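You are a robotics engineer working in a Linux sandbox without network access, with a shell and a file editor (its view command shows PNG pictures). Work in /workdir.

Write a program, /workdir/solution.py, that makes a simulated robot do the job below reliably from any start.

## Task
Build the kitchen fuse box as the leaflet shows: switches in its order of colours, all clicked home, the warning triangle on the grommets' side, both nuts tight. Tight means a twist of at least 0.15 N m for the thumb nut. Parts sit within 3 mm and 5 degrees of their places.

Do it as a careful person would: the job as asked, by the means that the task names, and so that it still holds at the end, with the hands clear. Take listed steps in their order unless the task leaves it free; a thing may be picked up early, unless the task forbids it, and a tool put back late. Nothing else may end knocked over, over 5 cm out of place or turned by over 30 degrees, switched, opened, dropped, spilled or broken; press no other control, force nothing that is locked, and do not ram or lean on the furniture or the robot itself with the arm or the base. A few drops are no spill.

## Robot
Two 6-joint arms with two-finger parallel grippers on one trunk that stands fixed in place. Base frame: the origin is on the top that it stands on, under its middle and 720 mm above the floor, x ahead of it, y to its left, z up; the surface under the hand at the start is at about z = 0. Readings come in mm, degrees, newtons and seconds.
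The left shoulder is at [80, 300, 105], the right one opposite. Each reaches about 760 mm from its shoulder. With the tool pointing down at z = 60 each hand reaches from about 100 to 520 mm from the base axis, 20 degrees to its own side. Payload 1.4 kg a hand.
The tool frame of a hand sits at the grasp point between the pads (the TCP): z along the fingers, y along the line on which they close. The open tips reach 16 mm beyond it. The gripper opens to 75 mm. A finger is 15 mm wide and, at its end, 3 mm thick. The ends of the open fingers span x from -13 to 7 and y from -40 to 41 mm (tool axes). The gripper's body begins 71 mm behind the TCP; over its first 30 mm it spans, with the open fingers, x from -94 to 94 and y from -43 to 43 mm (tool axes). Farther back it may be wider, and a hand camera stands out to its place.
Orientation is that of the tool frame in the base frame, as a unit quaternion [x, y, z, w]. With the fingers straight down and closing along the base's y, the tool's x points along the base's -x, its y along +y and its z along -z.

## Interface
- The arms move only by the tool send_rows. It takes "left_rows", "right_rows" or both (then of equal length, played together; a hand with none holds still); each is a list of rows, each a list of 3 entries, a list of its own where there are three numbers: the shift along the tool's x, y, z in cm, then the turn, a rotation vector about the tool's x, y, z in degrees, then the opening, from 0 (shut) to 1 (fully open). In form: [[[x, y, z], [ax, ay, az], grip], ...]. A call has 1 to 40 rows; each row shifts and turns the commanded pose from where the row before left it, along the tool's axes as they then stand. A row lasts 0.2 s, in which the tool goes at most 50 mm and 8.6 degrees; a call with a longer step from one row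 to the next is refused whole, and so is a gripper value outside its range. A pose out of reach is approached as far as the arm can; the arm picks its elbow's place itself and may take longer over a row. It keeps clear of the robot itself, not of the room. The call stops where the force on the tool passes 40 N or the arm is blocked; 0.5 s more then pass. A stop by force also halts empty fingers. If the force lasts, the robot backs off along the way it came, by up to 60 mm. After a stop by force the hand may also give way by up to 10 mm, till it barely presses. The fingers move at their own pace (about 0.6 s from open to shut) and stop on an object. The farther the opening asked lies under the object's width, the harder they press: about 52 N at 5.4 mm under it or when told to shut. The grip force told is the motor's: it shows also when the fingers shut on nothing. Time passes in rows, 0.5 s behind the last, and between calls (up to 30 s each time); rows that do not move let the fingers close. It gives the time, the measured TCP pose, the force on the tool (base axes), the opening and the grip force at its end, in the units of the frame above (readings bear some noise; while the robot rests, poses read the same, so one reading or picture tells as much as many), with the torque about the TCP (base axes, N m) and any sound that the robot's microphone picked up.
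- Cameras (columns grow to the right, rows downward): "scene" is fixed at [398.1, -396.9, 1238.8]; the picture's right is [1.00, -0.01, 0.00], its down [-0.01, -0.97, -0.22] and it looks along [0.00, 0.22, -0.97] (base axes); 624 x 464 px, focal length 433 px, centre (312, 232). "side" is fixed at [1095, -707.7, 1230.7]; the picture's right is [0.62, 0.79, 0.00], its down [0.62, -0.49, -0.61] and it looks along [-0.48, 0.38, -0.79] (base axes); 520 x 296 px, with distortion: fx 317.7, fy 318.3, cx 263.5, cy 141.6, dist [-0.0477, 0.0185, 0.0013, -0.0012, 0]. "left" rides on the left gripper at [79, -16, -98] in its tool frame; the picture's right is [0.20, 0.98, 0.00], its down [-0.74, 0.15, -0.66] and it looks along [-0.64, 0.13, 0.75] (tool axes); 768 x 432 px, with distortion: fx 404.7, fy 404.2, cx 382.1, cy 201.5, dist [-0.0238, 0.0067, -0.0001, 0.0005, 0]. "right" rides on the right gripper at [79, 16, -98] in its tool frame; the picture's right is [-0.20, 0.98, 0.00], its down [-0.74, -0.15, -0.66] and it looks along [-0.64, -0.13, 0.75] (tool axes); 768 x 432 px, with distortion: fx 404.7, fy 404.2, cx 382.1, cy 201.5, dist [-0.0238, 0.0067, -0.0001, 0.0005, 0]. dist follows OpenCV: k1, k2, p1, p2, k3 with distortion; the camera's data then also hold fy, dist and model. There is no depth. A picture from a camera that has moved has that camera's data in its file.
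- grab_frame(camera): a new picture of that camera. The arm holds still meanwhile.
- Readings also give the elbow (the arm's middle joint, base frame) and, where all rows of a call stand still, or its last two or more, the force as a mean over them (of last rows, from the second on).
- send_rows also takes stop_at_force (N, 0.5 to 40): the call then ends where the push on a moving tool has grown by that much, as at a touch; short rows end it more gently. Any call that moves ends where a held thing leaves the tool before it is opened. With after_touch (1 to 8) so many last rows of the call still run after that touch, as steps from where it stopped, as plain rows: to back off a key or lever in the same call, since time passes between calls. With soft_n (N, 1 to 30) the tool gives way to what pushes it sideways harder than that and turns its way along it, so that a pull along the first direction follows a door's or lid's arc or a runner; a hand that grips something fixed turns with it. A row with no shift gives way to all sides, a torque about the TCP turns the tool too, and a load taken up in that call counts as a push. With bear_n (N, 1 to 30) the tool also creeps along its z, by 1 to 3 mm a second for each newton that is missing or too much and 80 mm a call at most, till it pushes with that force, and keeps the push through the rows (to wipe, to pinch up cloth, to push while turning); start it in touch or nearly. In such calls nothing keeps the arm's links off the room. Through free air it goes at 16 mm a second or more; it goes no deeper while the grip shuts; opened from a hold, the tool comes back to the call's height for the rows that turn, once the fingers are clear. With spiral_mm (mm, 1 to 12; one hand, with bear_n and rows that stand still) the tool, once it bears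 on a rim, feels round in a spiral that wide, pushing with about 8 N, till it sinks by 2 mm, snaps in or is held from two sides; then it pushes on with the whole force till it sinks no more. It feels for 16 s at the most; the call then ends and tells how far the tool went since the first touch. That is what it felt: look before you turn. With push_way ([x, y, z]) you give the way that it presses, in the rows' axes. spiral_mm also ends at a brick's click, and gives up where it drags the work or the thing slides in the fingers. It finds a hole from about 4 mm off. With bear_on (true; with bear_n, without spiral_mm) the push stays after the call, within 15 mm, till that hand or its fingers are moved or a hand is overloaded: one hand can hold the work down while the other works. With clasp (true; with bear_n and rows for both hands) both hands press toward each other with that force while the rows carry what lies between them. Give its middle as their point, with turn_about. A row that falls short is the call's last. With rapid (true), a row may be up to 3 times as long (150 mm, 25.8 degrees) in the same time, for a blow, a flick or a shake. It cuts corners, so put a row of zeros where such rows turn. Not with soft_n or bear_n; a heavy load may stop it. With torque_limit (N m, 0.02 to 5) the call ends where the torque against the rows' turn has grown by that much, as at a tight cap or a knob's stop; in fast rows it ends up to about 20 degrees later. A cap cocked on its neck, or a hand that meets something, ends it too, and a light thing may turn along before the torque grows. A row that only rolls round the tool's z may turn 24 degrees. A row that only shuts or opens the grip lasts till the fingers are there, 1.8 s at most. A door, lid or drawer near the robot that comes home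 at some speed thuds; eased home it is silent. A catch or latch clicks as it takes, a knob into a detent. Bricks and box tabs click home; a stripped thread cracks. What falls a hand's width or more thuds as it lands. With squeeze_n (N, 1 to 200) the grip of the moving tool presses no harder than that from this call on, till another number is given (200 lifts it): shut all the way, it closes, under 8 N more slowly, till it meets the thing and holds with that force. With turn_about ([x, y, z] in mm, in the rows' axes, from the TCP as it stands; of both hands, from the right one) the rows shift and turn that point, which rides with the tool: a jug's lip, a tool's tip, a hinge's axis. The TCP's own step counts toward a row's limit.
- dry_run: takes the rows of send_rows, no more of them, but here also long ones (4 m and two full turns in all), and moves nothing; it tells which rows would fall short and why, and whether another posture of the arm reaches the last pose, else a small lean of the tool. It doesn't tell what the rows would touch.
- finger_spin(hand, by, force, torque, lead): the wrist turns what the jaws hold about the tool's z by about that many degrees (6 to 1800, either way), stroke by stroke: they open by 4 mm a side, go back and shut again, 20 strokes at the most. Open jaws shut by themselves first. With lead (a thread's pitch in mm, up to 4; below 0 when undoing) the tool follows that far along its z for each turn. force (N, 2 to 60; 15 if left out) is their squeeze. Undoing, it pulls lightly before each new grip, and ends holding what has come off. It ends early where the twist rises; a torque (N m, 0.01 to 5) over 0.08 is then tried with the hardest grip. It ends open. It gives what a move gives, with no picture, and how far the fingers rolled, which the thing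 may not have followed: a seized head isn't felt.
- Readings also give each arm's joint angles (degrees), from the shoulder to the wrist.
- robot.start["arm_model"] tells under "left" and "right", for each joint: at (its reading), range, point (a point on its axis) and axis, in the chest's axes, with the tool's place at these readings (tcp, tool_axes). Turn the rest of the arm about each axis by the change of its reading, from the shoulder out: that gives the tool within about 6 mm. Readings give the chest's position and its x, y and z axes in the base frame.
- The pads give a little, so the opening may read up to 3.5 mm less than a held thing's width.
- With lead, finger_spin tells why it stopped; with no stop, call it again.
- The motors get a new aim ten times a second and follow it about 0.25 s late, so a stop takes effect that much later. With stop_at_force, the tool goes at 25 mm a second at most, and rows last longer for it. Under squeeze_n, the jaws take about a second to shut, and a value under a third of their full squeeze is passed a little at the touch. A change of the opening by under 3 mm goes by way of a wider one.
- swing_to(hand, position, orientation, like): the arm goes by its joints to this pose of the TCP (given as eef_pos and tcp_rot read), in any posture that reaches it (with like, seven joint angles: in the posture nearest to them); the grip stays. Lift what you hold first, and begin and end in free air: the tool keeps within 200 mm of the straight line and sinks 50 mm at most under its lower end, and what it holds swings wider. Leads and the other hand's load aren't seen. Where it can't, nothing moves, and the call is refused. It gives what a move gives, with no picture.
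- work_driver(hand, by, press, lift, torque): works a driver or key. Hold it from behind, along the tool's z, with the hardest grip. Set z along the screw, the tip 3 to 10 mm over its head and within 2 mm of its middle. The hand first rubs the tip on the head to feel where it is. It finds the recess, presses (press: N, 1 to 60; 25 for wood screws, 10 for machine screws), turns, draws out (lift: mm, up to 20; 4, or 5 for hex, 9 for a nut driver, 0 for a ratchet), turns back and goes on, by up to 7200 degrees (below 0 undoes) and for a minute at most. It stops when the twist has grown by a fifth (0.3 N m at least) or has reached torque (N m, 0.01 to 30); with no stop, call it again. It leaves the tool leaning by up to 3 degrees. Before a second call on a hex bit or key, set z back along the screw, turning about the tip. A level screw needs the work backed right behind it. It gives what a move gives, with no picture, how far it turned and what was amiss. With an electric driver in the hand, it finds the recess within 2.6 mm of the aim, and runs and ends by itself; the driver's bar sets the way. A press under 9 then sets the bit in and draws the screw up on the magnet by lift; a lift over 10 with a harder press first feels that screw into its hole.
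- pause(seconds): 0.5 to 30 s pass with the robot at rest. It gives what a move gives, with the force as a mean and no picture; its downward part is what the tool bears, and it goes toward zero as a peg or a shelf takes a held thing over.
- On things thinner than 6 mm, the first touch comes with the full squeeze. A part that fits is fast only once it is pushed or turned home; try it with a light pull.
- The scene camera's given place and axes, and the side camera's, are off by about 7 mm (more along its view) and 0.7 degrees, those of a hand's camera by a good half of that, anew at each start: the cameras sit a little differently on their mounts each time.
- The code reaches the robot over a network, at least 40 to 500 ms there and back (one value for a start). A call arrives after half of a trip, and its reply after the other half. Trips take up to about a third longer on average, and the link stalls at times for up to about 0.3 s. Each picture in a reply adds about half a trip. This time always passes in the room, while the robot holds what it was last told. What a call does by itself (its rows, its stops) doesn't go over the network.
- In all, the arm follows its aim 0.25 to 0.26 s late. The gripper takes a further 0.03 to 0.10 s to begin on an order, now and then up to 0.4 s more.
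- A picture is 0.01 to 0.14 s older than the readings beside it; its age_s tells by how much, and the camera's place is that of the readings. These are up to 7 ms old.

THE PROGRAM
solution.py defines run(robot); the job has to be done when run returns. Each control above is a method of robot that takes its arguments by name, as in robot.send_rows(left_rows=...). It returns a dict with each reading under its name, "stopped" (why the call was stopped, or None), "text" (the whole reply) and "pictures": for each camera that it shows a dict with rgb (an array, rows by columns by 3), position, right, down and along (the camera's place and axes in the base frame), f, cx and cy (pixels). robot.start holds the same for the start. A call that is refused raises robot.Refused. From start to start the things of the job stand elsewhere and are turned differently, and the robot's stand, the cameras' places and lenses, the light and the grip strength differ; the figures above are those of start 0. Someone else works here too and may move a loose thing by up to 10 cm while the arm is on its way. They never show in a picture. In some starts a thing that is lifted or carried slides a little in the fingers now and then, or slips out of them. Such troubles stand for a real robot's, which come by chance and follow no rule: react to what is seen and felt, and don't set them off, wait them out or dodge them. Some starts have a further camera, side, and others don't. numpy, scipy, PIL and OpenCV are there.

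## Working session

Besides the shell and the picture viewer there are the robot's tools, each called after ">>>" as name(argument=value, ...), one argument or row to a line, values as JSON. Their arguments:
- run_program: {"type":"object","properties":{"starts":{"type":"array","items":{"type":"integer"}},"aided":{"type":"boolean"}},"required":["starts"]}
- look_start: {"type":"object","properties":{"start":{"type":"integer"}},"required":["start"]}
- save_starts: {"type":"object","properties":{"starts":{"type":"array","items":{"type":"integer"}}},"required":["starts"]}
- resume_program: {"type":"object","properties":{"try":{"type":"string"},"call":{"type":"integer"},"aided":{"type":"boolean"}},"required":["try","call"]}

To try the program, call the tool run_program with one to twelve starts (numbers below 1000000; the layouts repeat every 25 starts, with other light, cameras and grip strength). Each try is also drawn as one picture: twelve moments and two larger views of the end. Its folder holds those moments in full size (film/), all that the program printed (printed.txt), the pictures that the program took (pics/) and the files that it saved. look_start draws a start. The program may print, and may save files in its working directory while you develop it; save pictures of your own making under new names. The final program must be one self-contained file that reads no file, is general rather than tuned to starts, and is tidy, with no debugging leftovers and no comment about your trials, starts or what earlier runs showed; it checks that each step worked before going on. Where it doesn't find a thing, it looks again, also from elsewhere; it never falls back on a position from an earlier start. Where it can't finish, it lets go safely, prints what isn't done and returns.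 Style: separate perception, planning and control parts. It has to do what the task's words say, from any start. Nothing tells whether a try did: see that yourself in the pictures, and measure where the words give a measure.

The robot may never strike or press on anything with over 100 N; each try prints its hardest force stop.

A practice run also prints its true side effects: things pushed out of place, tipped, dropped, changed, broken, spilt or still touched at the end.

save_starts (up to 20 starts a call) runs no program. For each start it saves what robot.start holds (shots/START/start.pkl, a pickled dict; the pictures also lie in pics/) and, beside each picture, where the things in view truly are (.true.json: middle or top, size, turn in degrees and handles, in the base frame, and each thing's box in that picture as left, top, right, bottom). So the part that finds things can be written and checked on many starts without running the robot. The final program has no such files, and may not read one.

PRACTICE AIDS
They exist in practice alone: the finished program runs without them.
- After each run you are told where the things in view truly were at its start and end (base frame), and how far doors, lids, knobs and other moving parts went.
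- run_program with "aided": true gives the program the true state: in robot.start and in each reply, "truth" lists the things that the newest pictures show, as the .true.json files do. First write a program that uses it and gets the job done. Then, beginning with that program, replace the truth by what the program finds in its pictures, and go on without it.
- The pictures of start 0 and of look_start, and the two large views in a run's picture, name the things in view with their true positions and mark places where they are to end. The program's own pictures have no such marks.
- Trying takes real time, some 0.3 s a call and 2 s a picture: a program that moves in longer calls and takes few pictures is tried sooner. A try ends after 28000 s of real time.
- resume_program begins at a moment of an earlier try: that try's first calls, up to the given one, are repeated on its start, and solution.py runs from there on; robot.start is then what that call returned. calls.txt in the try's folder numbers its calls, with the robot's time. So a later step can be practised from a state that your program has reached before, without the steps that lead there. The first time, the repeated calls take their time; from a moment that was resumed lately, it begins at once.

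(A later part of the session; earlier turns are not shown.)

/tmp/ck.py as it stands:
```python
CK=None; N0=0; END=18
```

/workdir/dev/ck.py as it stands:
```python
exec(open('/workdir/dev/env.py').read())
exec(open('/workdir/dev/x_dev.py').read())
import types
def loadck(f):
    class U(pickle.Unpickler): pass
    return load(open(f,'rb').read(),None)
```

View /workdir/view/a.png

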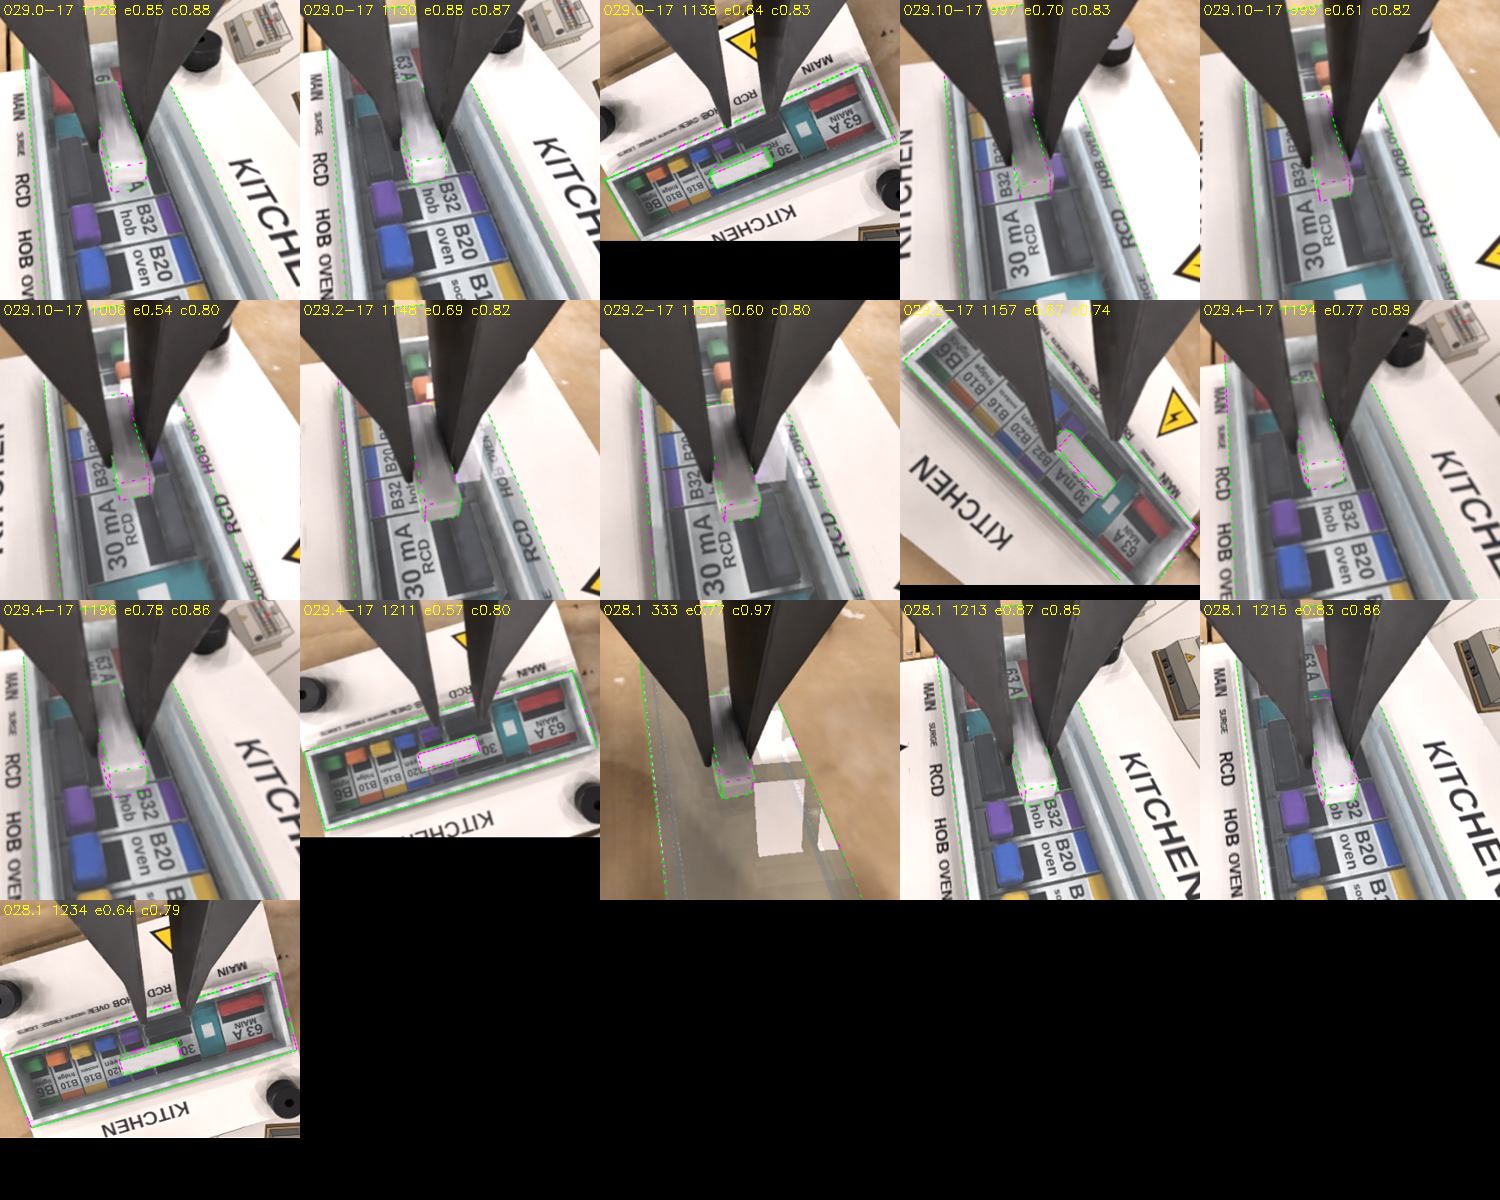

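```bash
cd /workdir; ls; wc -l src/*.py; cat dev/x_dev.py; cat dev/mk.sh dev/build.sh
```

```text
dev
pics
runs
shots
solution.py
src
start0
view
    14 src/00_head.py
   229 src/10_geometry.py
    82 src/15_kinematics.py
   205 src/20_models.py
   190 src/25_kit.py
   301 src/30_views.py
   289 src/35_fitting.py
   160 src/40_world.py
   303 src/42_search.py
   170 src/45_space.py
    37 src/46_looking.py
   245 src/47_transfer.py
   169 src/50_arm.py
   326 src/60_skills.py
   212 src/70_job.py
  2932 total

# ---------------- development wrapper (not part of the final program) ----------------
import pickle, time, io, base64, zlib, traceback, sys
np.set_printoptions(precision=2,suppress=True,linewidth=200)
def fmt(t): return np.round(np.array(t)*[1,1,1,57.3,57.3,57.3],2)
class Rec:
    def __init__(s,r): s.r=r; s.start=r.start; s.Refused=r.Refused; s.log=[('start',{},r.start,None)]; s.n=0; s.t=0; s.truth=r.start.get('truth'); s.wall=0; s.seen=list(s.truth or [])
    def __getattr__(s,n):
        f=getattr(s.r,n)
        def call(**k):
            t0=time.time()
            try: o=f(**k)
            except s.Refused as e: s.n+=1; s.log.append((n,k,'refused',s.n)); print('REFUSED',n,e); raise
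            s.wall+=time.time()-t0; s.n+=1; s.t=o.get('t',s.t)
            s.log.append((n,k,{a:b for a,b in o.items() if a!='pictures'},s.n))
            if n=='grab_frame':
                s.truth=o.get('truth')
                for t in s.truth or []: s.seen=[u for u in s.seen if not(u['name']==t['name'] and (t['name'] not in('thumb nut','cable grommet') or np.linalg.norm(np.subtract(u['centre'],t['centre']))<15))]+[t]
            extra=[l for l in o['text'].split('\n') if not l.startswith(('t:','left_','right_','chest','truth'))]
            if n not in('send_rows','grab_frame','swing_to') or o.get('stopped') or o.get('heard') or 'out of reach' in o['text']: print(f'    [{s.n}] {n}',{a:b for a,b in k.items() if 'rows' not in a},o.get('stopped'),o.get('heard'),[e[:300] for e in extra[:4]])
            return o
        return call
    def save(s): pickle.dump(s.log,open('log.pkl','wb'))
G=globals(); D={}
def named(job):
    t={'robot':job.world.robot}
    for k,v in G.items():
        if isinstance(v,type) and v.__module__==Job.__module__: t['c'+k]=v
    for k in [s.kind for s in job.seats]+[s.kind.holder for s in job.seats if s.kind.holder]: t['k'+k.name]=k; t['s'+k.name]=k.shape
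    return t
def dump(job,name):
    ids={id(v):k for k,v in named(job).items()}
    class P(pickle.Pickler):
        def persistent_id(s,o): return ids.get(id(o))
        def reducer_override(s,o):
            if isinstance(o,(Shape,View)): return (object.__new__,(type(o),),{k:v for k,v in o.__dict__.items() if k not in('edges','skin','_planes','rgb','bareness')})
            if type(o).__module__==Job.__module__: return (object.__new__,(type(o),),o.__dict__)
            return NotImplemented
    b=io.BytesIO(); P(b).dump(job); open(name,'wb').write(zlib.compress(b.getvalue()))
def load(data,robot):
    class J: pass
    j=J(); j.seats=leaflet_seats(); j.world=J(); j.world.robot=robot; t=named(j)
    class U(pickle.Unpickler):
        def persistent_load(s,k): return t[k]
    job=U(io.BytesIO(zlib.decompress(data))).load()
    job.__dict__.setdefault('not_found',[]); job.failed=[]
    for s,f in zip(job.seats,j.seats): s.__dict__.update({k:v for k,v in f.__dict__.items() if k not in('part','home')}); s.__dict__.setdefault('home',s.part is not None)
    return job
def wrap(cls,name,before=None,after=None):
    f=getattr(cls,name)
    def g(s,*a,**k):
        if before: before(s,*a,**k)
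        r=f(s,*a,**k)
        if after: after(s,r,*a,**k)
        return r
    setattr(cls,name,g)
def nm(p): return p.kind.name if p.kind else 'box' if p is D['job'].world.box else 'scenery'
def match(kind,name): return kind.name==name or (kind.name.endswith('breaker') and name.startswith(kind.name.split()[0]) and name.endswith('breaker'))
def vs_truth(p):
    ts=[t for t in D['r'].seen if p.kind and match(p.kind,t['name'])]
    if not ts: return ''
    t=min(ts,key=lambda t:np.linalg.norm(p.middle-t['centre'])); return f"est-true {(p.middle-t['centre']).round(1)} yaw {(yaw_of(p.pose)-t['yaw']+90)%180-90:.1f} tilt {t['tilt']}"
def tag(): return f"[{D['r'].n} t={D['r'].t:.0f}]"
def state(w):
    tg=D.get('target'); rp=w.arm.reply
    off=fmt(to_twist(inverse(w.world.box.pose@shift(*tg[:3,3]))@w.load.pose@inverse(shift(*-tg[:3,3])@tg))) if w.load and tg is not None else ''
    return f"{tag()} off {off} F {rp[w.hand.side+'_contact_force']} w {w.hand.opening} {w.arm.heard}"
def wk(arm): return D['job'].workers[arm.hand]
def install():
    def refined(s,r,v,p,*a,**k):
        if r.size and not(r.good and (D.get('quiet') or (p.parent is None and p is not D.get('part')))): print(f'    {tag()} fit',nm(p),r,fmt(r.twist),'' if r.good else 'BAD',vs_truth(p))
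    wrap(World,'refine',after=refined)
    wrap(World,'add',after=lambda s,p,*a: print(f'    {tag()} ADD',nm(p),p.middle.round(),p.pose[2,:3].round(),f'{p.score:.2f}',vs_truth(p)))
    wrap(World,'forget',lambda s,p: print(f'    {tag()} FORGET',nm(p),p.middle.round(),f'{p.score:.2f}'))
    wrap(Job,'survey',lambda s,k,n: print(f'  {tag()} survey',n,[k.name for k in s.world.missing(k)][:5]),lambda s,r,k,n: print(f'  {tag()} surveyed, missing',[k.name for k in s.world.missing(s.world.kinds)],f"wall {time.time()-D['t0']:.0f} robot {D['r'].wall:.0f}"))
    wrap(Ground,'next_target',after=lambda s,r,*a: print(f'    {tag()} target',r.mean(0).round()))
    wrap(Worker,'calibrate',after=lambda s,r: print(f'  {tag()} calibrated',s.hand.offset.value,s.world.box.pose[:3,3],f'{yaw_of(s.world.box.pose):.1f}'))
    wrap(Worker,'take',lambda s,p,g,*a: (D.update(target=None,part=p),print(f'  {tag()} take {nm(p)} {p.middle.round()} {s.hand.side} slant {g.slant:.0f} width {g.width} at {g.pose[:3,3]}')),lambda s,r,p,g,*a: print(f'  {tag()} width {s.hand.opening}'))
    wrap(Worker,'insert',lambda s,seat,t: (D.update(target=t),print(f'  {tag()} insert')),lambda s,r,seat,t: print(f'  {tag()} SEATED',seat.kind.name,seat.home,fmt(seat.miss(seat.part.local))))
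    wrap(Worker,'set_down',lambda s,pl: (D.update(target=None),print(f'  {tag()} set down at',pl[:3,3],pl[2,:3])))
    wrap(Worker,'drag',lambda s,pl: print(f'  {tag()} drag to',pl[:3,3],yaw_of(pl)))
    wrap(Worker,'inspect',after=lambda s,r,seat: print(f'  {tag()} MISS',seat.kind.name,seat.home,r,fmt(seat.miss(seat.part.local))))
    wrap(Worker,'press',lambda s,seat,a: print(f'  {tag()} press',s.hand.side))
    wrap(Worker,'tighten',lambda s,seat,g: print(f'  {tag()} tighten',s.hand.side,f'{g.slant:.0f}'))
    wrap(Arm,'settle',after=lambda s,r,*a: print(f'    settled {r:.2f}',state(wk(s))))
    wrap(Arm,'push',after=lambda s,r,p,f,*a: print(f'    push {f}',state(wk(s))))
    wrap(Arm,'sweep',after=lambda s,r,p,*a: print(f'    sweep {len(p)} twist {r:.2f} M',s.reply[s.side+'_moment'],'j6 %.0f'%s.hand.joints[5],s.reply[s.side+'_grasp_force'],state(wk(s))))
    wrap(Job,'fill',lambda s,seat,*a: (dump(s,f"ck_{s.seats.index(seat)}_{D['r'].n+D.get('n0',0)}.bin"),print(f"{tag()} === seat {s.seats.index(seat)} {seat.kind.name} wall {time.time()-D['t0']:.0f} robot {D['r'].wall:.0f}")))
def begin(robot,ck=None,n0=0):
    r=Rec(robot); D.update(r=r,t0=time.time(),n0=n0); install()
    D['job']=job=load(base64.b64decode(ck),r) if ck else Job(r)
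    return job,r
def report(job):
    for p in job.world.parts: print('  PART',nm(p),p.middle.round(),f'{p.score:.2f}',p.proven,vs_truth(p))
    print('  stands',[t.pose[:2,3].round() for t in job.world.scenery],'fences',len(job.world.fences))
def run(robot):
    out=sys.stdout; sys.stdout=open('trace.txt','w',buffering=1)
    job,r=begin(robot,CK,N0)
    try:
        try:
            if not CK: D['quiet']=1; job.prepare(); D['quiet']=0; report(job)
            for seat in job.seats[:END]:
                if seat not in job.done: job.fill(seat)
            dump(job,f"ck_{END}_{r.n+N0}.bin")
        except Trouble as trouble: print(f'Stopped, as {trouble}.')
        if END>=18: job.finish()
    except Exception: traceback.print_exc(file=sys.stdout)
    finally: print(tag(),f"wall {time.time()-D['t0']:.0f} robot {D['r'].wall:.0f}"); r.save(); sys.stdout=out; L=open('trace.txt').read().split('\n'); print(f"done {len(job.done)} retries {sum(l.startswith('Trying') for l in L)}",*[l[:160] for l in L[-3:]],sep='|')
#!/bin/bash
# mk.sh END [checkpoint.bin]
cd /workdir
if [ -n "$2" ]; then N0=$(basename $2 .bin | awk -F_ '{print $NF}'); echo "CK='$(base64 -w0 $2)'; N0=$N0; END=$1" > /tmp/ck.py; echo "resume at call $N0"; else echo "CK=None; N0=0; END=$1" > /tmp/ck.py; fi
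dev/build.sh dev/x_dev.py /tmp/ck.py
#!/bin/bash
# build.sh [extra files...] : concatenates the modules (and experiment files) into solution.py
cd /workdir; cat src/[0-9]*.py "$@" > solution.py; python3 -c "import ast;ast.parse(open('solution.py').read())" && wc -l solution.py
```

```bash
cd /workdir; cat src/70_job.py
```

```text
# ======================================================================================================
# The job
# ======================================================================================================


class Job:
    """Finds the box and the parts, then fills the seats in the leaflet's order."""

    PATIENCE = 14

    def __init__(self, robot):
        self.seats = leaflet_seats()
        self.kinds = list(dict.fromkeys(seat.kind for seat in self.seats))
        self.world = World(robot, self.kinds + [kind.holder for kind in self.kinds if kind.holder])
        self.workers = {hand: Worker(self.world, hand) for hand in self.world.hands}
        self.active = self.workers[self.world.hands[0]]
        self.overhead = [name for name in ('scene', 'side') if name in robot.start['pictures']]
        self.done, self.not_found, self.failed, self.failed_views, self.presses = [], [], [], [], 0

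    def worker(self, hand):
        """The worker for a hand, with the other arm out of its way."""
        if self.active.hand is not hand:
            self.active.park()
            self.active = self.workers[hand]
        return self.active

    def worker_near(self, point):
        """The worker whose arm stands nearer to a point, with some liking for the one at work."""
        return self.worker(min(self.workers, key=lambda hand: np.linalg.norm(hand.model.base - point) - 150 * (hand is self.active.hand)))

    # Finding things

    def overviews(self):
        """Views of the middle of the table: from the fixed cameras, then from each hand."""
        for name in self.overhead:
            yield self.world.view(name)
        for hand, y in itertools.product(self.workers, (0, 150, -150)):
            self.worker(hand).face(np.array([[330.0, y, 20]]), 400)
            yield self.world.look(hand)

    def locate_box(self):
        for view in self.overviews():
            pose = find_box(view, view.arms + self.world.fixtures)
            if pose is not None:
                self.world.box = Piece(self.world.belief, base_shape(), pose, on_table(pose, 30, 5))
                return self.world.refine(view, self.world.box)
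        raise Trouble('the box is not to be seen')

    def survey(self, kinds, looks):
        """Looks over the table till all parts of the kinds are found and proven, or the looks are used up."""
        ground, near = Ground(self.world), self.world.lost_at
        ground.take_in(self.world.view('scene'))
        for _ in range(looks):
            if not self.world.unsure(kinds):
                break
            points = ground.next_target(near)
            near = points.mean(0)
            try:
                worker = self.worker_near(near)
                worker.narrow()
                worker.face(points, 320, used=[view.pose[:3, 3] for view in ground.views])
            except Trouble:
                self.active.recover()
            view = self.active.look()
            Review(self.world, view, ground.views)
            ground.take_in(view)
        self.not_found = self.world.missing(self.kinds)
        return ground

    def prepare(self):
        self.world.fences = [UNSURVEYED]
        for worker in self.workers.values():
            worker.park()
        self.locate_box()
        for hand in self.workers:
            self.worker(hand).calibrate()
        self.active.park()
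        view = self.world.view('scene')
        self.world.refine(view, self.world.box)
        self.world.scenery = find_stands(view, self.world.box.pose, view.arms + self.world.things())
        self.world.fences = self.survey(self.kinds, 36).fences()

    # Bringing parts to their seats

    def transfer(self, part, held=None):
        seat = next(seat for seat in self.seats if seat.kind is part.kind and not seat.part)
        return Transfer(self.world.hands, self.world.space(part), self.world.box.pose, seat, self.failed, held)

    def way_clearing(self, part):
        """A neighbour without which a part could be taken, and the move that puts that neighbour aside."""
        others = [other for other in self.world.loose() if other is not part and other.kind.grasps]
        for other in sorted(others, key=lambda other: np.linalg.norm(other.middle - part.middle))[:4]:
            transfer = self.transfer(part)
            transfer.space = self.world.space(part, other)
            move = transfer.first_move(part.pose) and self.transfer(other).aside_move(other.pose, part.middle)
            if move:
                return move, other
        raise Trouble(f'there is no way to take the {part.kind.name}')

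    def next_move(self, seat):
        """The best move toward filling a seat, and the part that it is for."""
        if not self.world.loose(seat.kind):
            self.survey([seat.kind], 20)
        elif set(self.world.missing(self.kinds)) - set(self.not_found):
            self.survey(self.kinds, 5)
        parts = self.world.loose(seat.kind)
        if not parts:
            raise Trouble(f'the {seat.kind.name} is not to be found')
        options = [option for option in ((self.transfer(part).first_move(part.pose), part) for part in parts) if option[0]]
        return min(options, key=lambda option: option[0].cost) if options else self.way_clearing(parts[0])

    def bring(self, seat):
        """Makes one move with the part in hand, or else with the part that is to be taken next."""
        worker = self.active
        if worker.load:
            move = self.transfer(worker.load, worker.hold).onward_move(worker.hand)
            if move is None:
                raise Trouble(f'there is no place to set the {worker.load.kind.name} down')
        else:
            move, part = self.next_move(seat)
            worker = self.worker(move.hand)
        try:
            if not worker.load:
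                worker.take(part, move.grasp, self.failed_views)
            if move.way == 'seat':
                worker.insert(seat, move.target)
            else:
                (worker.drag if move.way == 'drag' else worker.set_down)(move.target)
        except Trouble:
            self.failed.append(move)
            self.failed_views.append(worker.hand.camera.pose[:3, 3])
            raise

    def press(self, seat):
        spot = apply(seat.part.pose, seat.spot)
        for hand in sorted(self.workers, key=lambda hand: hand is not self.active.hand):
            attitude = pressing_attitude(hand, self.world.space(), spot)
            if attitude is not None:
                self.presses += 1
                return self.worker(hand).press(seat, attitude)
        raise Trouble(f'the {seat.kind.name} cannot be pressed on')

    def secure(self, seat):
        """Checks the part in a seat and presses or turns it home, or gives it up; tells whether it sits as it should."""
        part, seen = seat.part, self.active.inspect(seat)
        if seat.home:
            return True
        if not seen:
            seat.part = None
            self.world.forget(part)
            raise Trouble(f'the {seat.kind.name} is not seen in its seat')
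        if seat.way == 'screw' and seat.takes(part.local, 6, 17, 12):
            hand, grasp = turning_hold(self.world.hands, self.world.space(part), seat.kind, self.world.box.pose @ seat.pose)
            self.worker(hand).tighten(seat, grasp)
            return seat.home
        if not seat.takes(part.local, 3, seat.catch + 1.5, 8) or self.presses > 2:
            seat.part, self.presses = None, 0
            self.world.take_out(part)
            raise Trouble(f'the {seat.kind.name} sits badly')
        if seat.takes(part.local, 3, 2, 8) and (seat.way == 'slide' or self.presses > 1):
            return True
        self.press(seat)
        return False

    def recover(self, seat):
        """Frees the hand; a part that it has lost is looked for in its seat if it was close to that, or else on the table."""
        lost = self.active.recover()
        if lost and lost.kind is seat.kind and np.linalg.norm(seat.miss(inverse(self.world.box.pose) @ lost.pose)[:3]) < 15:
            self.world.put_in(lost)
            seat.part = lost
        elif lost:
            self.world.forget(lost)

    def fill(self, seat):
        self.failed, self.failed_views, self.presses = [], [], 0
        for _ in range(self.PATIENCE):
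            try:
                if not seat.part:
                    self.bring(seat)
                elif self.secure(seat):
                    return self.done.append(seat)
            except Trouble as trouble:
                print(f'Trying again, as {trouble}.')
                self.recover(seat)
        raise Trouble(f'the {seat.kind.name} could not be fitted')

    def finish(self):
        """Sets down what is still held, takes the hands clear and tells what is not done."""
        for attempt in range(5):
            try:
                if self.active.load and attempt < 3:
                    self.bring(None)
                elif self.active.load:
                    self.active.abandon()
                self.active.park()
                break
            except Trouble:
                self.active.recover()
        undone = [seat.kind.name for seat in self.seats if seat not in self.done]
        print('Not done: ' + ', '.join(undone) + '.' if undone else 'The fuse box is built.')


def run(robot):
    job = Job(robot)
    try:
        job.prepare()
        for seat in job.seats:
            job.fill(seat)
    except Trouble as trouble:
        print(f'Stopped, as {trouble}.')
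    job.finish()
```

```bash
cd /workdir; cat src/60_skills.py
```

```text
# ======================================================================================================
# Control: skills of one hand
# ======================================================================================================


class Worker:
    """One arm that looks, takes, carries and fits parts."""

    PROBES = ((0, 0), (0, 0), (0.8, 0.6), (-0.8, -0.6), (0.6, -0.9), (-0.6, 0.9))
    RUNNING_SQUEEZE = 15
    SPIRAL = np.array([shift(*(0.7 + step / 20) * np.array([np.cos(step / 2), np.sin(step / 2)])) for step in range(38)])
    SLACK_TWIST = 0.18
    TIGHT_TWIST = 0.32

    def __init__(self, world, hand):
        self.world, self.hand, self.arm = world, hand, Arm(world.robot, hand)
        self.load, self.grasp = None, None

    # Going and looking

    def travel(self, goals):
        """Goes by a free path to the first of the postures to which there is one."""
        opening = round(self.grasp.width if self.load else self.arm.grip * FULL_OPENING)
        balls = hand_hull(opening, 6)
        if self.load:
            balls = np.vstack([balls, skin_balls(self.load.shape, self.load.local)])
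        for goal in [goal for goal in goals if goal is not None][:3]:
            path = find_path(self.hand, self.world.space(self.load), balls, opening, goal)
            if path is not None:
                self.arm.follow(path)
                return self.arm.regain_aim()
        raise Trouble('there is no free path')

    def park(self):
        goals = [PARKED + [more, 0, 0, 0, 0, 0] for more in (0, 15, -15)]
        if min(np.abs(goal - self.hand.joints).max() for goal in goals) > 5:
            self.travel(goals)

    def narrow(self):
        """Brings the empty fingers together, so that they hide less of the camera's picture."""
        if self.hand.opening > 8:
            self.arm.set_grip(5)

    def face(self, points, distance, near=None, used=()):
        """Goes to where the camera sees some points well, close to a posture and off the places used."""
        near = self.hand.joints if near is None else near
        self.travel(viewpoints(self.hand, round(self.arm.grip * FULL_OPENING), self.world.space(), self.world.things(), points, distance, near, used))

    def look(self):
        view = self.world.look(self.hand)
        for landmark in self.world.landmarks:
            self.world.refine(view, landmark)
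        return view

    def calibrate(self):
        """Learns the joints' offsets from views of the box from three sides."""
        box, used, seen = self.world.box, [], 0
        self.narrow()
        for _ in range(7):
            self.face(upper_points(box), 300, used=used)
            view = self.world.look(self.hand)
            used.append(view.pose[:3, 3])
            guess = find_box(view, self.world.screens(box), box.pose)
            seen += guess is not None and self.world.refine(view, box, guess).good
            if seen == 3:
                return
        raise Trouble(f'the {self.hand.side} hand does not see the box')

    def check_loose(self, part):
        """Makes sure that a loose part is about where it is thought to be, and checks on its neighbours."""
        self.world.belief.loosen(part, on_table(part.pose, 1.5, 2))
        if part not in Review(self.world, self.look()).confirmed:
            raise Trouble(f'the {part.kind.name} is not seen where it was')

    def watch(self):
        """Looks at the held part and what lies round it; tells whether the part is seen in the fingers."""
        return self.world.track_held(self.look(), self.load).good

    def inspect(self, seat):
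        """Looks at a part in the box, and from a second side if it seems off its seat; tells whether it is seen there."""
        part, used, seen = seat.part, [], 0
        if seat.home:
            part.local = shift(*-seat.miss(part.local)[:3]) @ part.local
        self.world.belief.reset(part, spreads(1.5, 1.5, 1.5, 1.5))
        for _ in range(3):
            self.face(upper_points(part), 220, used=used)
            view = self.look()
            used.append(view.pose[:3, 3])
            seen += self.world.track(view, part, covariance(spreads(4, 4, 5, 5))).good
            if seen == 2 or seen and (seat.home or seat.takes(part.local, 2, 2, 4)):
                break
        return seen > 0

    # Taking and leaving

    def holds(self, grasp):
        return max(grasp.width - 4.5, 1) < self.hand.opening < grasp.width + 2

    def take(self, part, grasp, failures=()):
        """Grips a loose part; it is looked at from other places than the failures'."""
        self.face(upper_points(part), 220, leaned(self.hand, part.pose @ grasp.pose @ grasp.back), failures)
        part.proven, part.first_ray = False, np.zeros(3)
        self.check_loose(part)
        spare, crowded = fingers_spare(self.world.space(part), part.pose, grasp)
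        if np.isinf(crowded):
            raise Trouble(f'there is no room for the fingers at the {part.kind.name}')
        self.arm.grip = grasp.opening(spare) / FULL_OPENING
        self.travel([leaned(self.hand, part.pose @ grasp.pose @ grasp.back, 15)])
        self.check_loose(part)
        self.arm.settle(part.pose @ grasp.pose @ grasp.back, PAD, spreads(1.3, 4, 2, 2), 3)
        self.arm.straight(part.pose @ grasp.pose, 5)
        self.arm.settle(part.pose @ grasp.pose, PAD, spreads(0.9, 1, 1.2, 1.5), 4)
        self.arm.set_grip(0)
        if not self.holds(grasp):
            self.arm.set_grip(grasp.opening(spare))
            self.arm.straight(self.hand.pose @ grasp.back, learn=False)
            self.world.belief.loosen(part, on_table(part.pose, 4, 8))
            raise Trouble(f'the fingers missed the {part.kind.name}')
        self.world.attach(part, self.hand, grasp)
        self.load, self.grasp = part, grasp

    @property
    def hold(self):
        """The grasp as it has come to be."""
        return Grasp(inverse(self.load.local), self.grasp.width, back=self.grasp.back)

    def tool_for(self, pose):
        """The tool's pose that gives the held part a pose."""
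        return pose @ inverse(self.load.local)

    def lift(self):
        """Raises the held part straight up till it is free."""
        rises = np.array([shift(z=z) for z in range(10, 71, 10)])
        room = self.world.space(self.load).clearance(rises @ self.load.pose, skin_balls(self.load.shape))
        self.arm.straight(rises[np.argmax(room > 3)] @ self.hand.pose, learn=False)

    def let_go(self, opening, way):
        """Opens the fingers a little and draws them back to a pose."""
        self.arm.set_grip(opening)
        self.load = self.grasp = None
        self.arm.straight(way, learn=False)

    def leave(self):
        """Lets go of the held part, which rests on the table."""
        part, grasp = self.load, self.hold
        self.world.put_down(part)
        self.let_go(grasp.opening(fingers_spare(self.world.space(part), part.pose, grasp)[0]), self.hand.pose @ grasp.back)

    def set_down(self, place):
        """Carries the held part to a place on the table and leaves it there."""
        part = self.load
        self.lift()
        self.travel([leaned(self.hand, self.tool_for(shift(z=20) @ place), 15)])
        self.watch()
        self.arm.settle(self.tool_for(LIFT @ place), part.local[:3, 3], spreads(4, 3, 1, 3), 3)
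        self.arm.straight(self.tool_for(shift(z=-1) @ place), 3, False)
        self.arm.push(self.tool_for(place), 3, apply(part.local, part.shape.middle))
        self.arm.relax()
        self.leave()

    def drag(self, place):
        """Slides the held part over the table to a place and leaves it there."""
        self.arm.straight(shift(z=1) @ self.tool_for(place), 5, False)
        self.leave()

    def abandon(self):
        """Lowers the held part onto whatever lies under it, and lets go."""
        falls = np.array([shift(z=-z) for z in range(0, 200, 2)])
        room = Space(self.world.things(self.load)).clearance(falls @ self.load.pose, skin_balls(self.load.shape))
        with contextlib.suppress(Trouble):
            self.arm.straight(falls[np.argmax(room < 1)] @ self.hand.pose, 4, False)
        self.world.forget(self.load)
        self.let_go(self.grasp.opening(LOOSE), shift(z=25) @ self.hand.pose)

    def recover(self):
        """Frees the hand after a trouble; gives the part, if any, that has left its fingers."""
        lost = None
        if self.arm.grip == 0:
            self.arm.set_grip(0)
            if self.load and not self.holds(self.grasp):
                lost, self.load, self.grasp = self.load, None, None
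            if not self.load and self.hand.opening > 1:
                self.arm.set_grip(self.hand.opening + LOOSE)
        if not self.load and self.world.space(lost).clearance(self.hand.pose[None], hand_hull(round(self.hand.opening)))[0] < 8:
            with contextlib.suppress(Trouble):
                self.arm.straight(shift(z=20) @ self.hand.pose, learn=False)
        return lost

    # Fitting

    def height(self, seat, part):
        """How far above its seat a part is thought to be."""
        return seat.miss(inverse(self.world.box.pose) @ part.pose)[2]

    def insert(self, seat, target):
        """Carries the held part to its seat, where it is to have the target pose, and fits it."""
        def tool(offset):
            return self.tool_for(self.world.box.pose @ offset @ target)

        def check():
            if not self.watch():
                raise Trouble(f'the {part.kind.name} is not seen in the fingers')
            if seat_room(self.world.space(part), seat, tool(np.eye(4)), self.grasp.width) < -1.5:
                raise Trouble(f'the {part.kind.name} has slid too far in the fingers')

        part = self.load
        if seat.way == 'screw':
            target = inverse(self.world.box.pose) @ self.nut_stroke(seat, inverse(part.local))[1] @ part.local
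        self.lift()
        self.travel([leaned(self.hand, tool(seat.entry[0]), 15)])
        check()
        for x, y in self.PROBES:
            probe = shift(x, y)
            self.arm.straight(tool(probe @ seat.entry[-1]), 4)
            check()
            self.arm.settle(tool(probe @ seat.entry[-1]), part.local[:3, 3], spreads(0.5, 1.5, 0.7, 0.7))
            self.arm.heard = ''
            if (self.start_thread if seat.way == 'screw' else self.drive)(seat, tool(probe)):
                self.world.put_in(part)
                seat.part = part
                return self.let_go(self.grasp.opening(LOOSE + 1), shift(z=18) @ self.hand.pose)
        self.arm.straight(tool(seat.entry[0]), 4, False)
        raise Trouble(f'the {part.kind.name} does not go in')

    def bear_down(self, seat, pose, point, height, forces):
        """Pushes ever harder toward a pose of the tool, till there is a click or the height shows that it is of no use."""
        with contextlib.suppress(Trouble):
            for force in forces:
                if 'snap' in self.arm.heard or (force > 8 and (height() > seat.catch or seat.way == 'slide' and height() < 0.8)):
                    break
                self.arm.push(shift(z=max(height(), 0) - 1) @ pose, force, point)
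        self.arm.relax()
        seat.home |= 'snap' in self.arm.heard

    def drive(self, seat, tool):
        """Lowers the held part into its seat and pushes it home; tells whether it went in."""
        self.arm.straight(tool, 2.5, False)
        self.bear_down(seat, tool, self.load.local[:3, 3], lambda: self.height(seat, self.load), (4, 8, 12, 16))
        return seat.home or self.watch() and self.height(seat, self.load) < seat.catch

    def press(self, seat, attitude):
        """Presses a part that is in its seat home, with the tips of the shut fingers."""
        def tool(height):
            return shift(*apply(seat.part.pose, seat.spot) + [0, 0, height]) @ attitude @ shift(*-FINGERTIP)

        self.arm.set_grip(0)
        self.travel([leaned(self.hand, tool(14), 15)])
        self.world.refine(self.look(), seat.part)
        self.arm.settle(tool(8), FINGERTIP, spreads(1, 2, 3, 4), 4)
        self.arm.heard = ''
        self.arm.straight(tool(0), 2.5, False)
        self.bear_down(seat, tool(-1), FINGERTIP, lambda: 1.0, (4, 8, 12, 17, 23))
        self.arm.straight(tool(20), learn=False)

    # Screwing

    def nut_stroke(self, seat, grip):
        """The tool's poses for a stroke on a nut at the height of its seat."""
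        poses = stroke(self.hand, self.world.space(self.load, seat.part), self.world.box.pose @ seat.pose, grip)
        if len(poses) < 5:
            raise Trouble('there is no room to turn the nut')
        return poses

    def start_thread(self, seat, tool):
        """Sets the held nut on its stud, feeling round for it if need be, and gives it a first turn; tells whether it is on."""
        nut, point = self.load, self.load.local[:3, 3]
        self.arm.straight(shift(z=5) @ tool, 2.5, False)
        if self.height(seat, nut) > seat.catch:
            self.arm.sweep(shift(z=self.height(seat, nut) - 2) @ self.SPIRAL @ tool, 3, point)
        self.arm.push(shift(z=self.height(seat, nut) - 1) @ tool, 3, point)
        height = self.height(seat, nut)
        if height > seat.catch:
            return False
        self.arm.set_grip(0, self.RUNNING_SQUEEZE)
        self.arm.sweep(shift(z=height - 0.5) @ self.nut_stroke(seat, inverse(nut.local)), 3, point)
        self.arm.relax()
        return True

    def resists(self):
        """Turns the gripped nut on in small steps; tells whether the twist against it stays high."""
        twists = []
        for _ in range(7):
            twists.append(self.arm.sweep([about(apply(self.hand.pose, PAD), turn('z', -3.2)) @ self.hand.pose], 1, PAD))
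            if len(twists) > 1 and max(twists[-2:]) < self.SLACK_TWIST:
                break
            if len(twists) > 2 and min(twists[-3:]) > self.TIGHT_TWIST:
                return True
        return False

    def measure(self, seat):
        """Looks how high a nut stands on its stud."""
        self.world.belief.loosen(seat.part, np.r_[0.3, 0.3, 1.5, 0, 0, 0])
        if not self.world.refine(self.look(), seat.part).good:
            raise Trouble('the nut is not seen on its stud')

    def tighten(self, seat, grasp):
        """Runs a nut down stroke by stroke with a light grip, and tries its twist with the hardest grip after each."""
        nut, poses = seat.part, self.nut_stroke(seat, grasp.pose)
        nut.local = shift(z=self.height(seat, nut)) @ seat.pose
        self.world.belief.reset(nut, spreads(0.6, 1.5, 0.5, 1))
        self.arm.grip = NUT_OPENING / FULL_OPENING
        self.travel([leaned(self.hand, shift(z=self.height(seat, nut) + 18) @ poses[0], 15)])
        for count in range(3600 // (STROKE_STEP * (len(poses) - 3)) + 4):
            if count % 3 == 0:
                self.measure(seat)
                poses = self.nut_stroke(seat, grasp.pose)
            level = shift(z=max(self.height(seat, nut), 0)) @ poses
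            self.arm.straight(level[0], 4, False)
            self.arm.settle(level[0], PAD, spreads(1.8, 2, 3, 6), 2)
            self.arm.set_grip(0, self.RUNNING_SQUEEZE)
            with contextlib.suppress(Trouble):
                self.arm.sweep(level[:-3], 2, PAD)
            self.arm.relax()
            self.arm.set_grip(0)
            tight = self.holds(grasp) and self.resists()
            self.arm.relax()
            self.arm.set_grip(NUT_OPENING)
            if tight:
                self.arm.straight(shift(z=20) @ self.hand.pose, learn=False)
                self.measure(seat)
                seat.home = self.height(seat, nut) < 5
                return
            self.arm.follow(self.hand.readings_for(shift(z=2) @ level[-4::-1]), False)
            self.arm.regain_aim()
        raise Trouble('the nut does not get tight')
```

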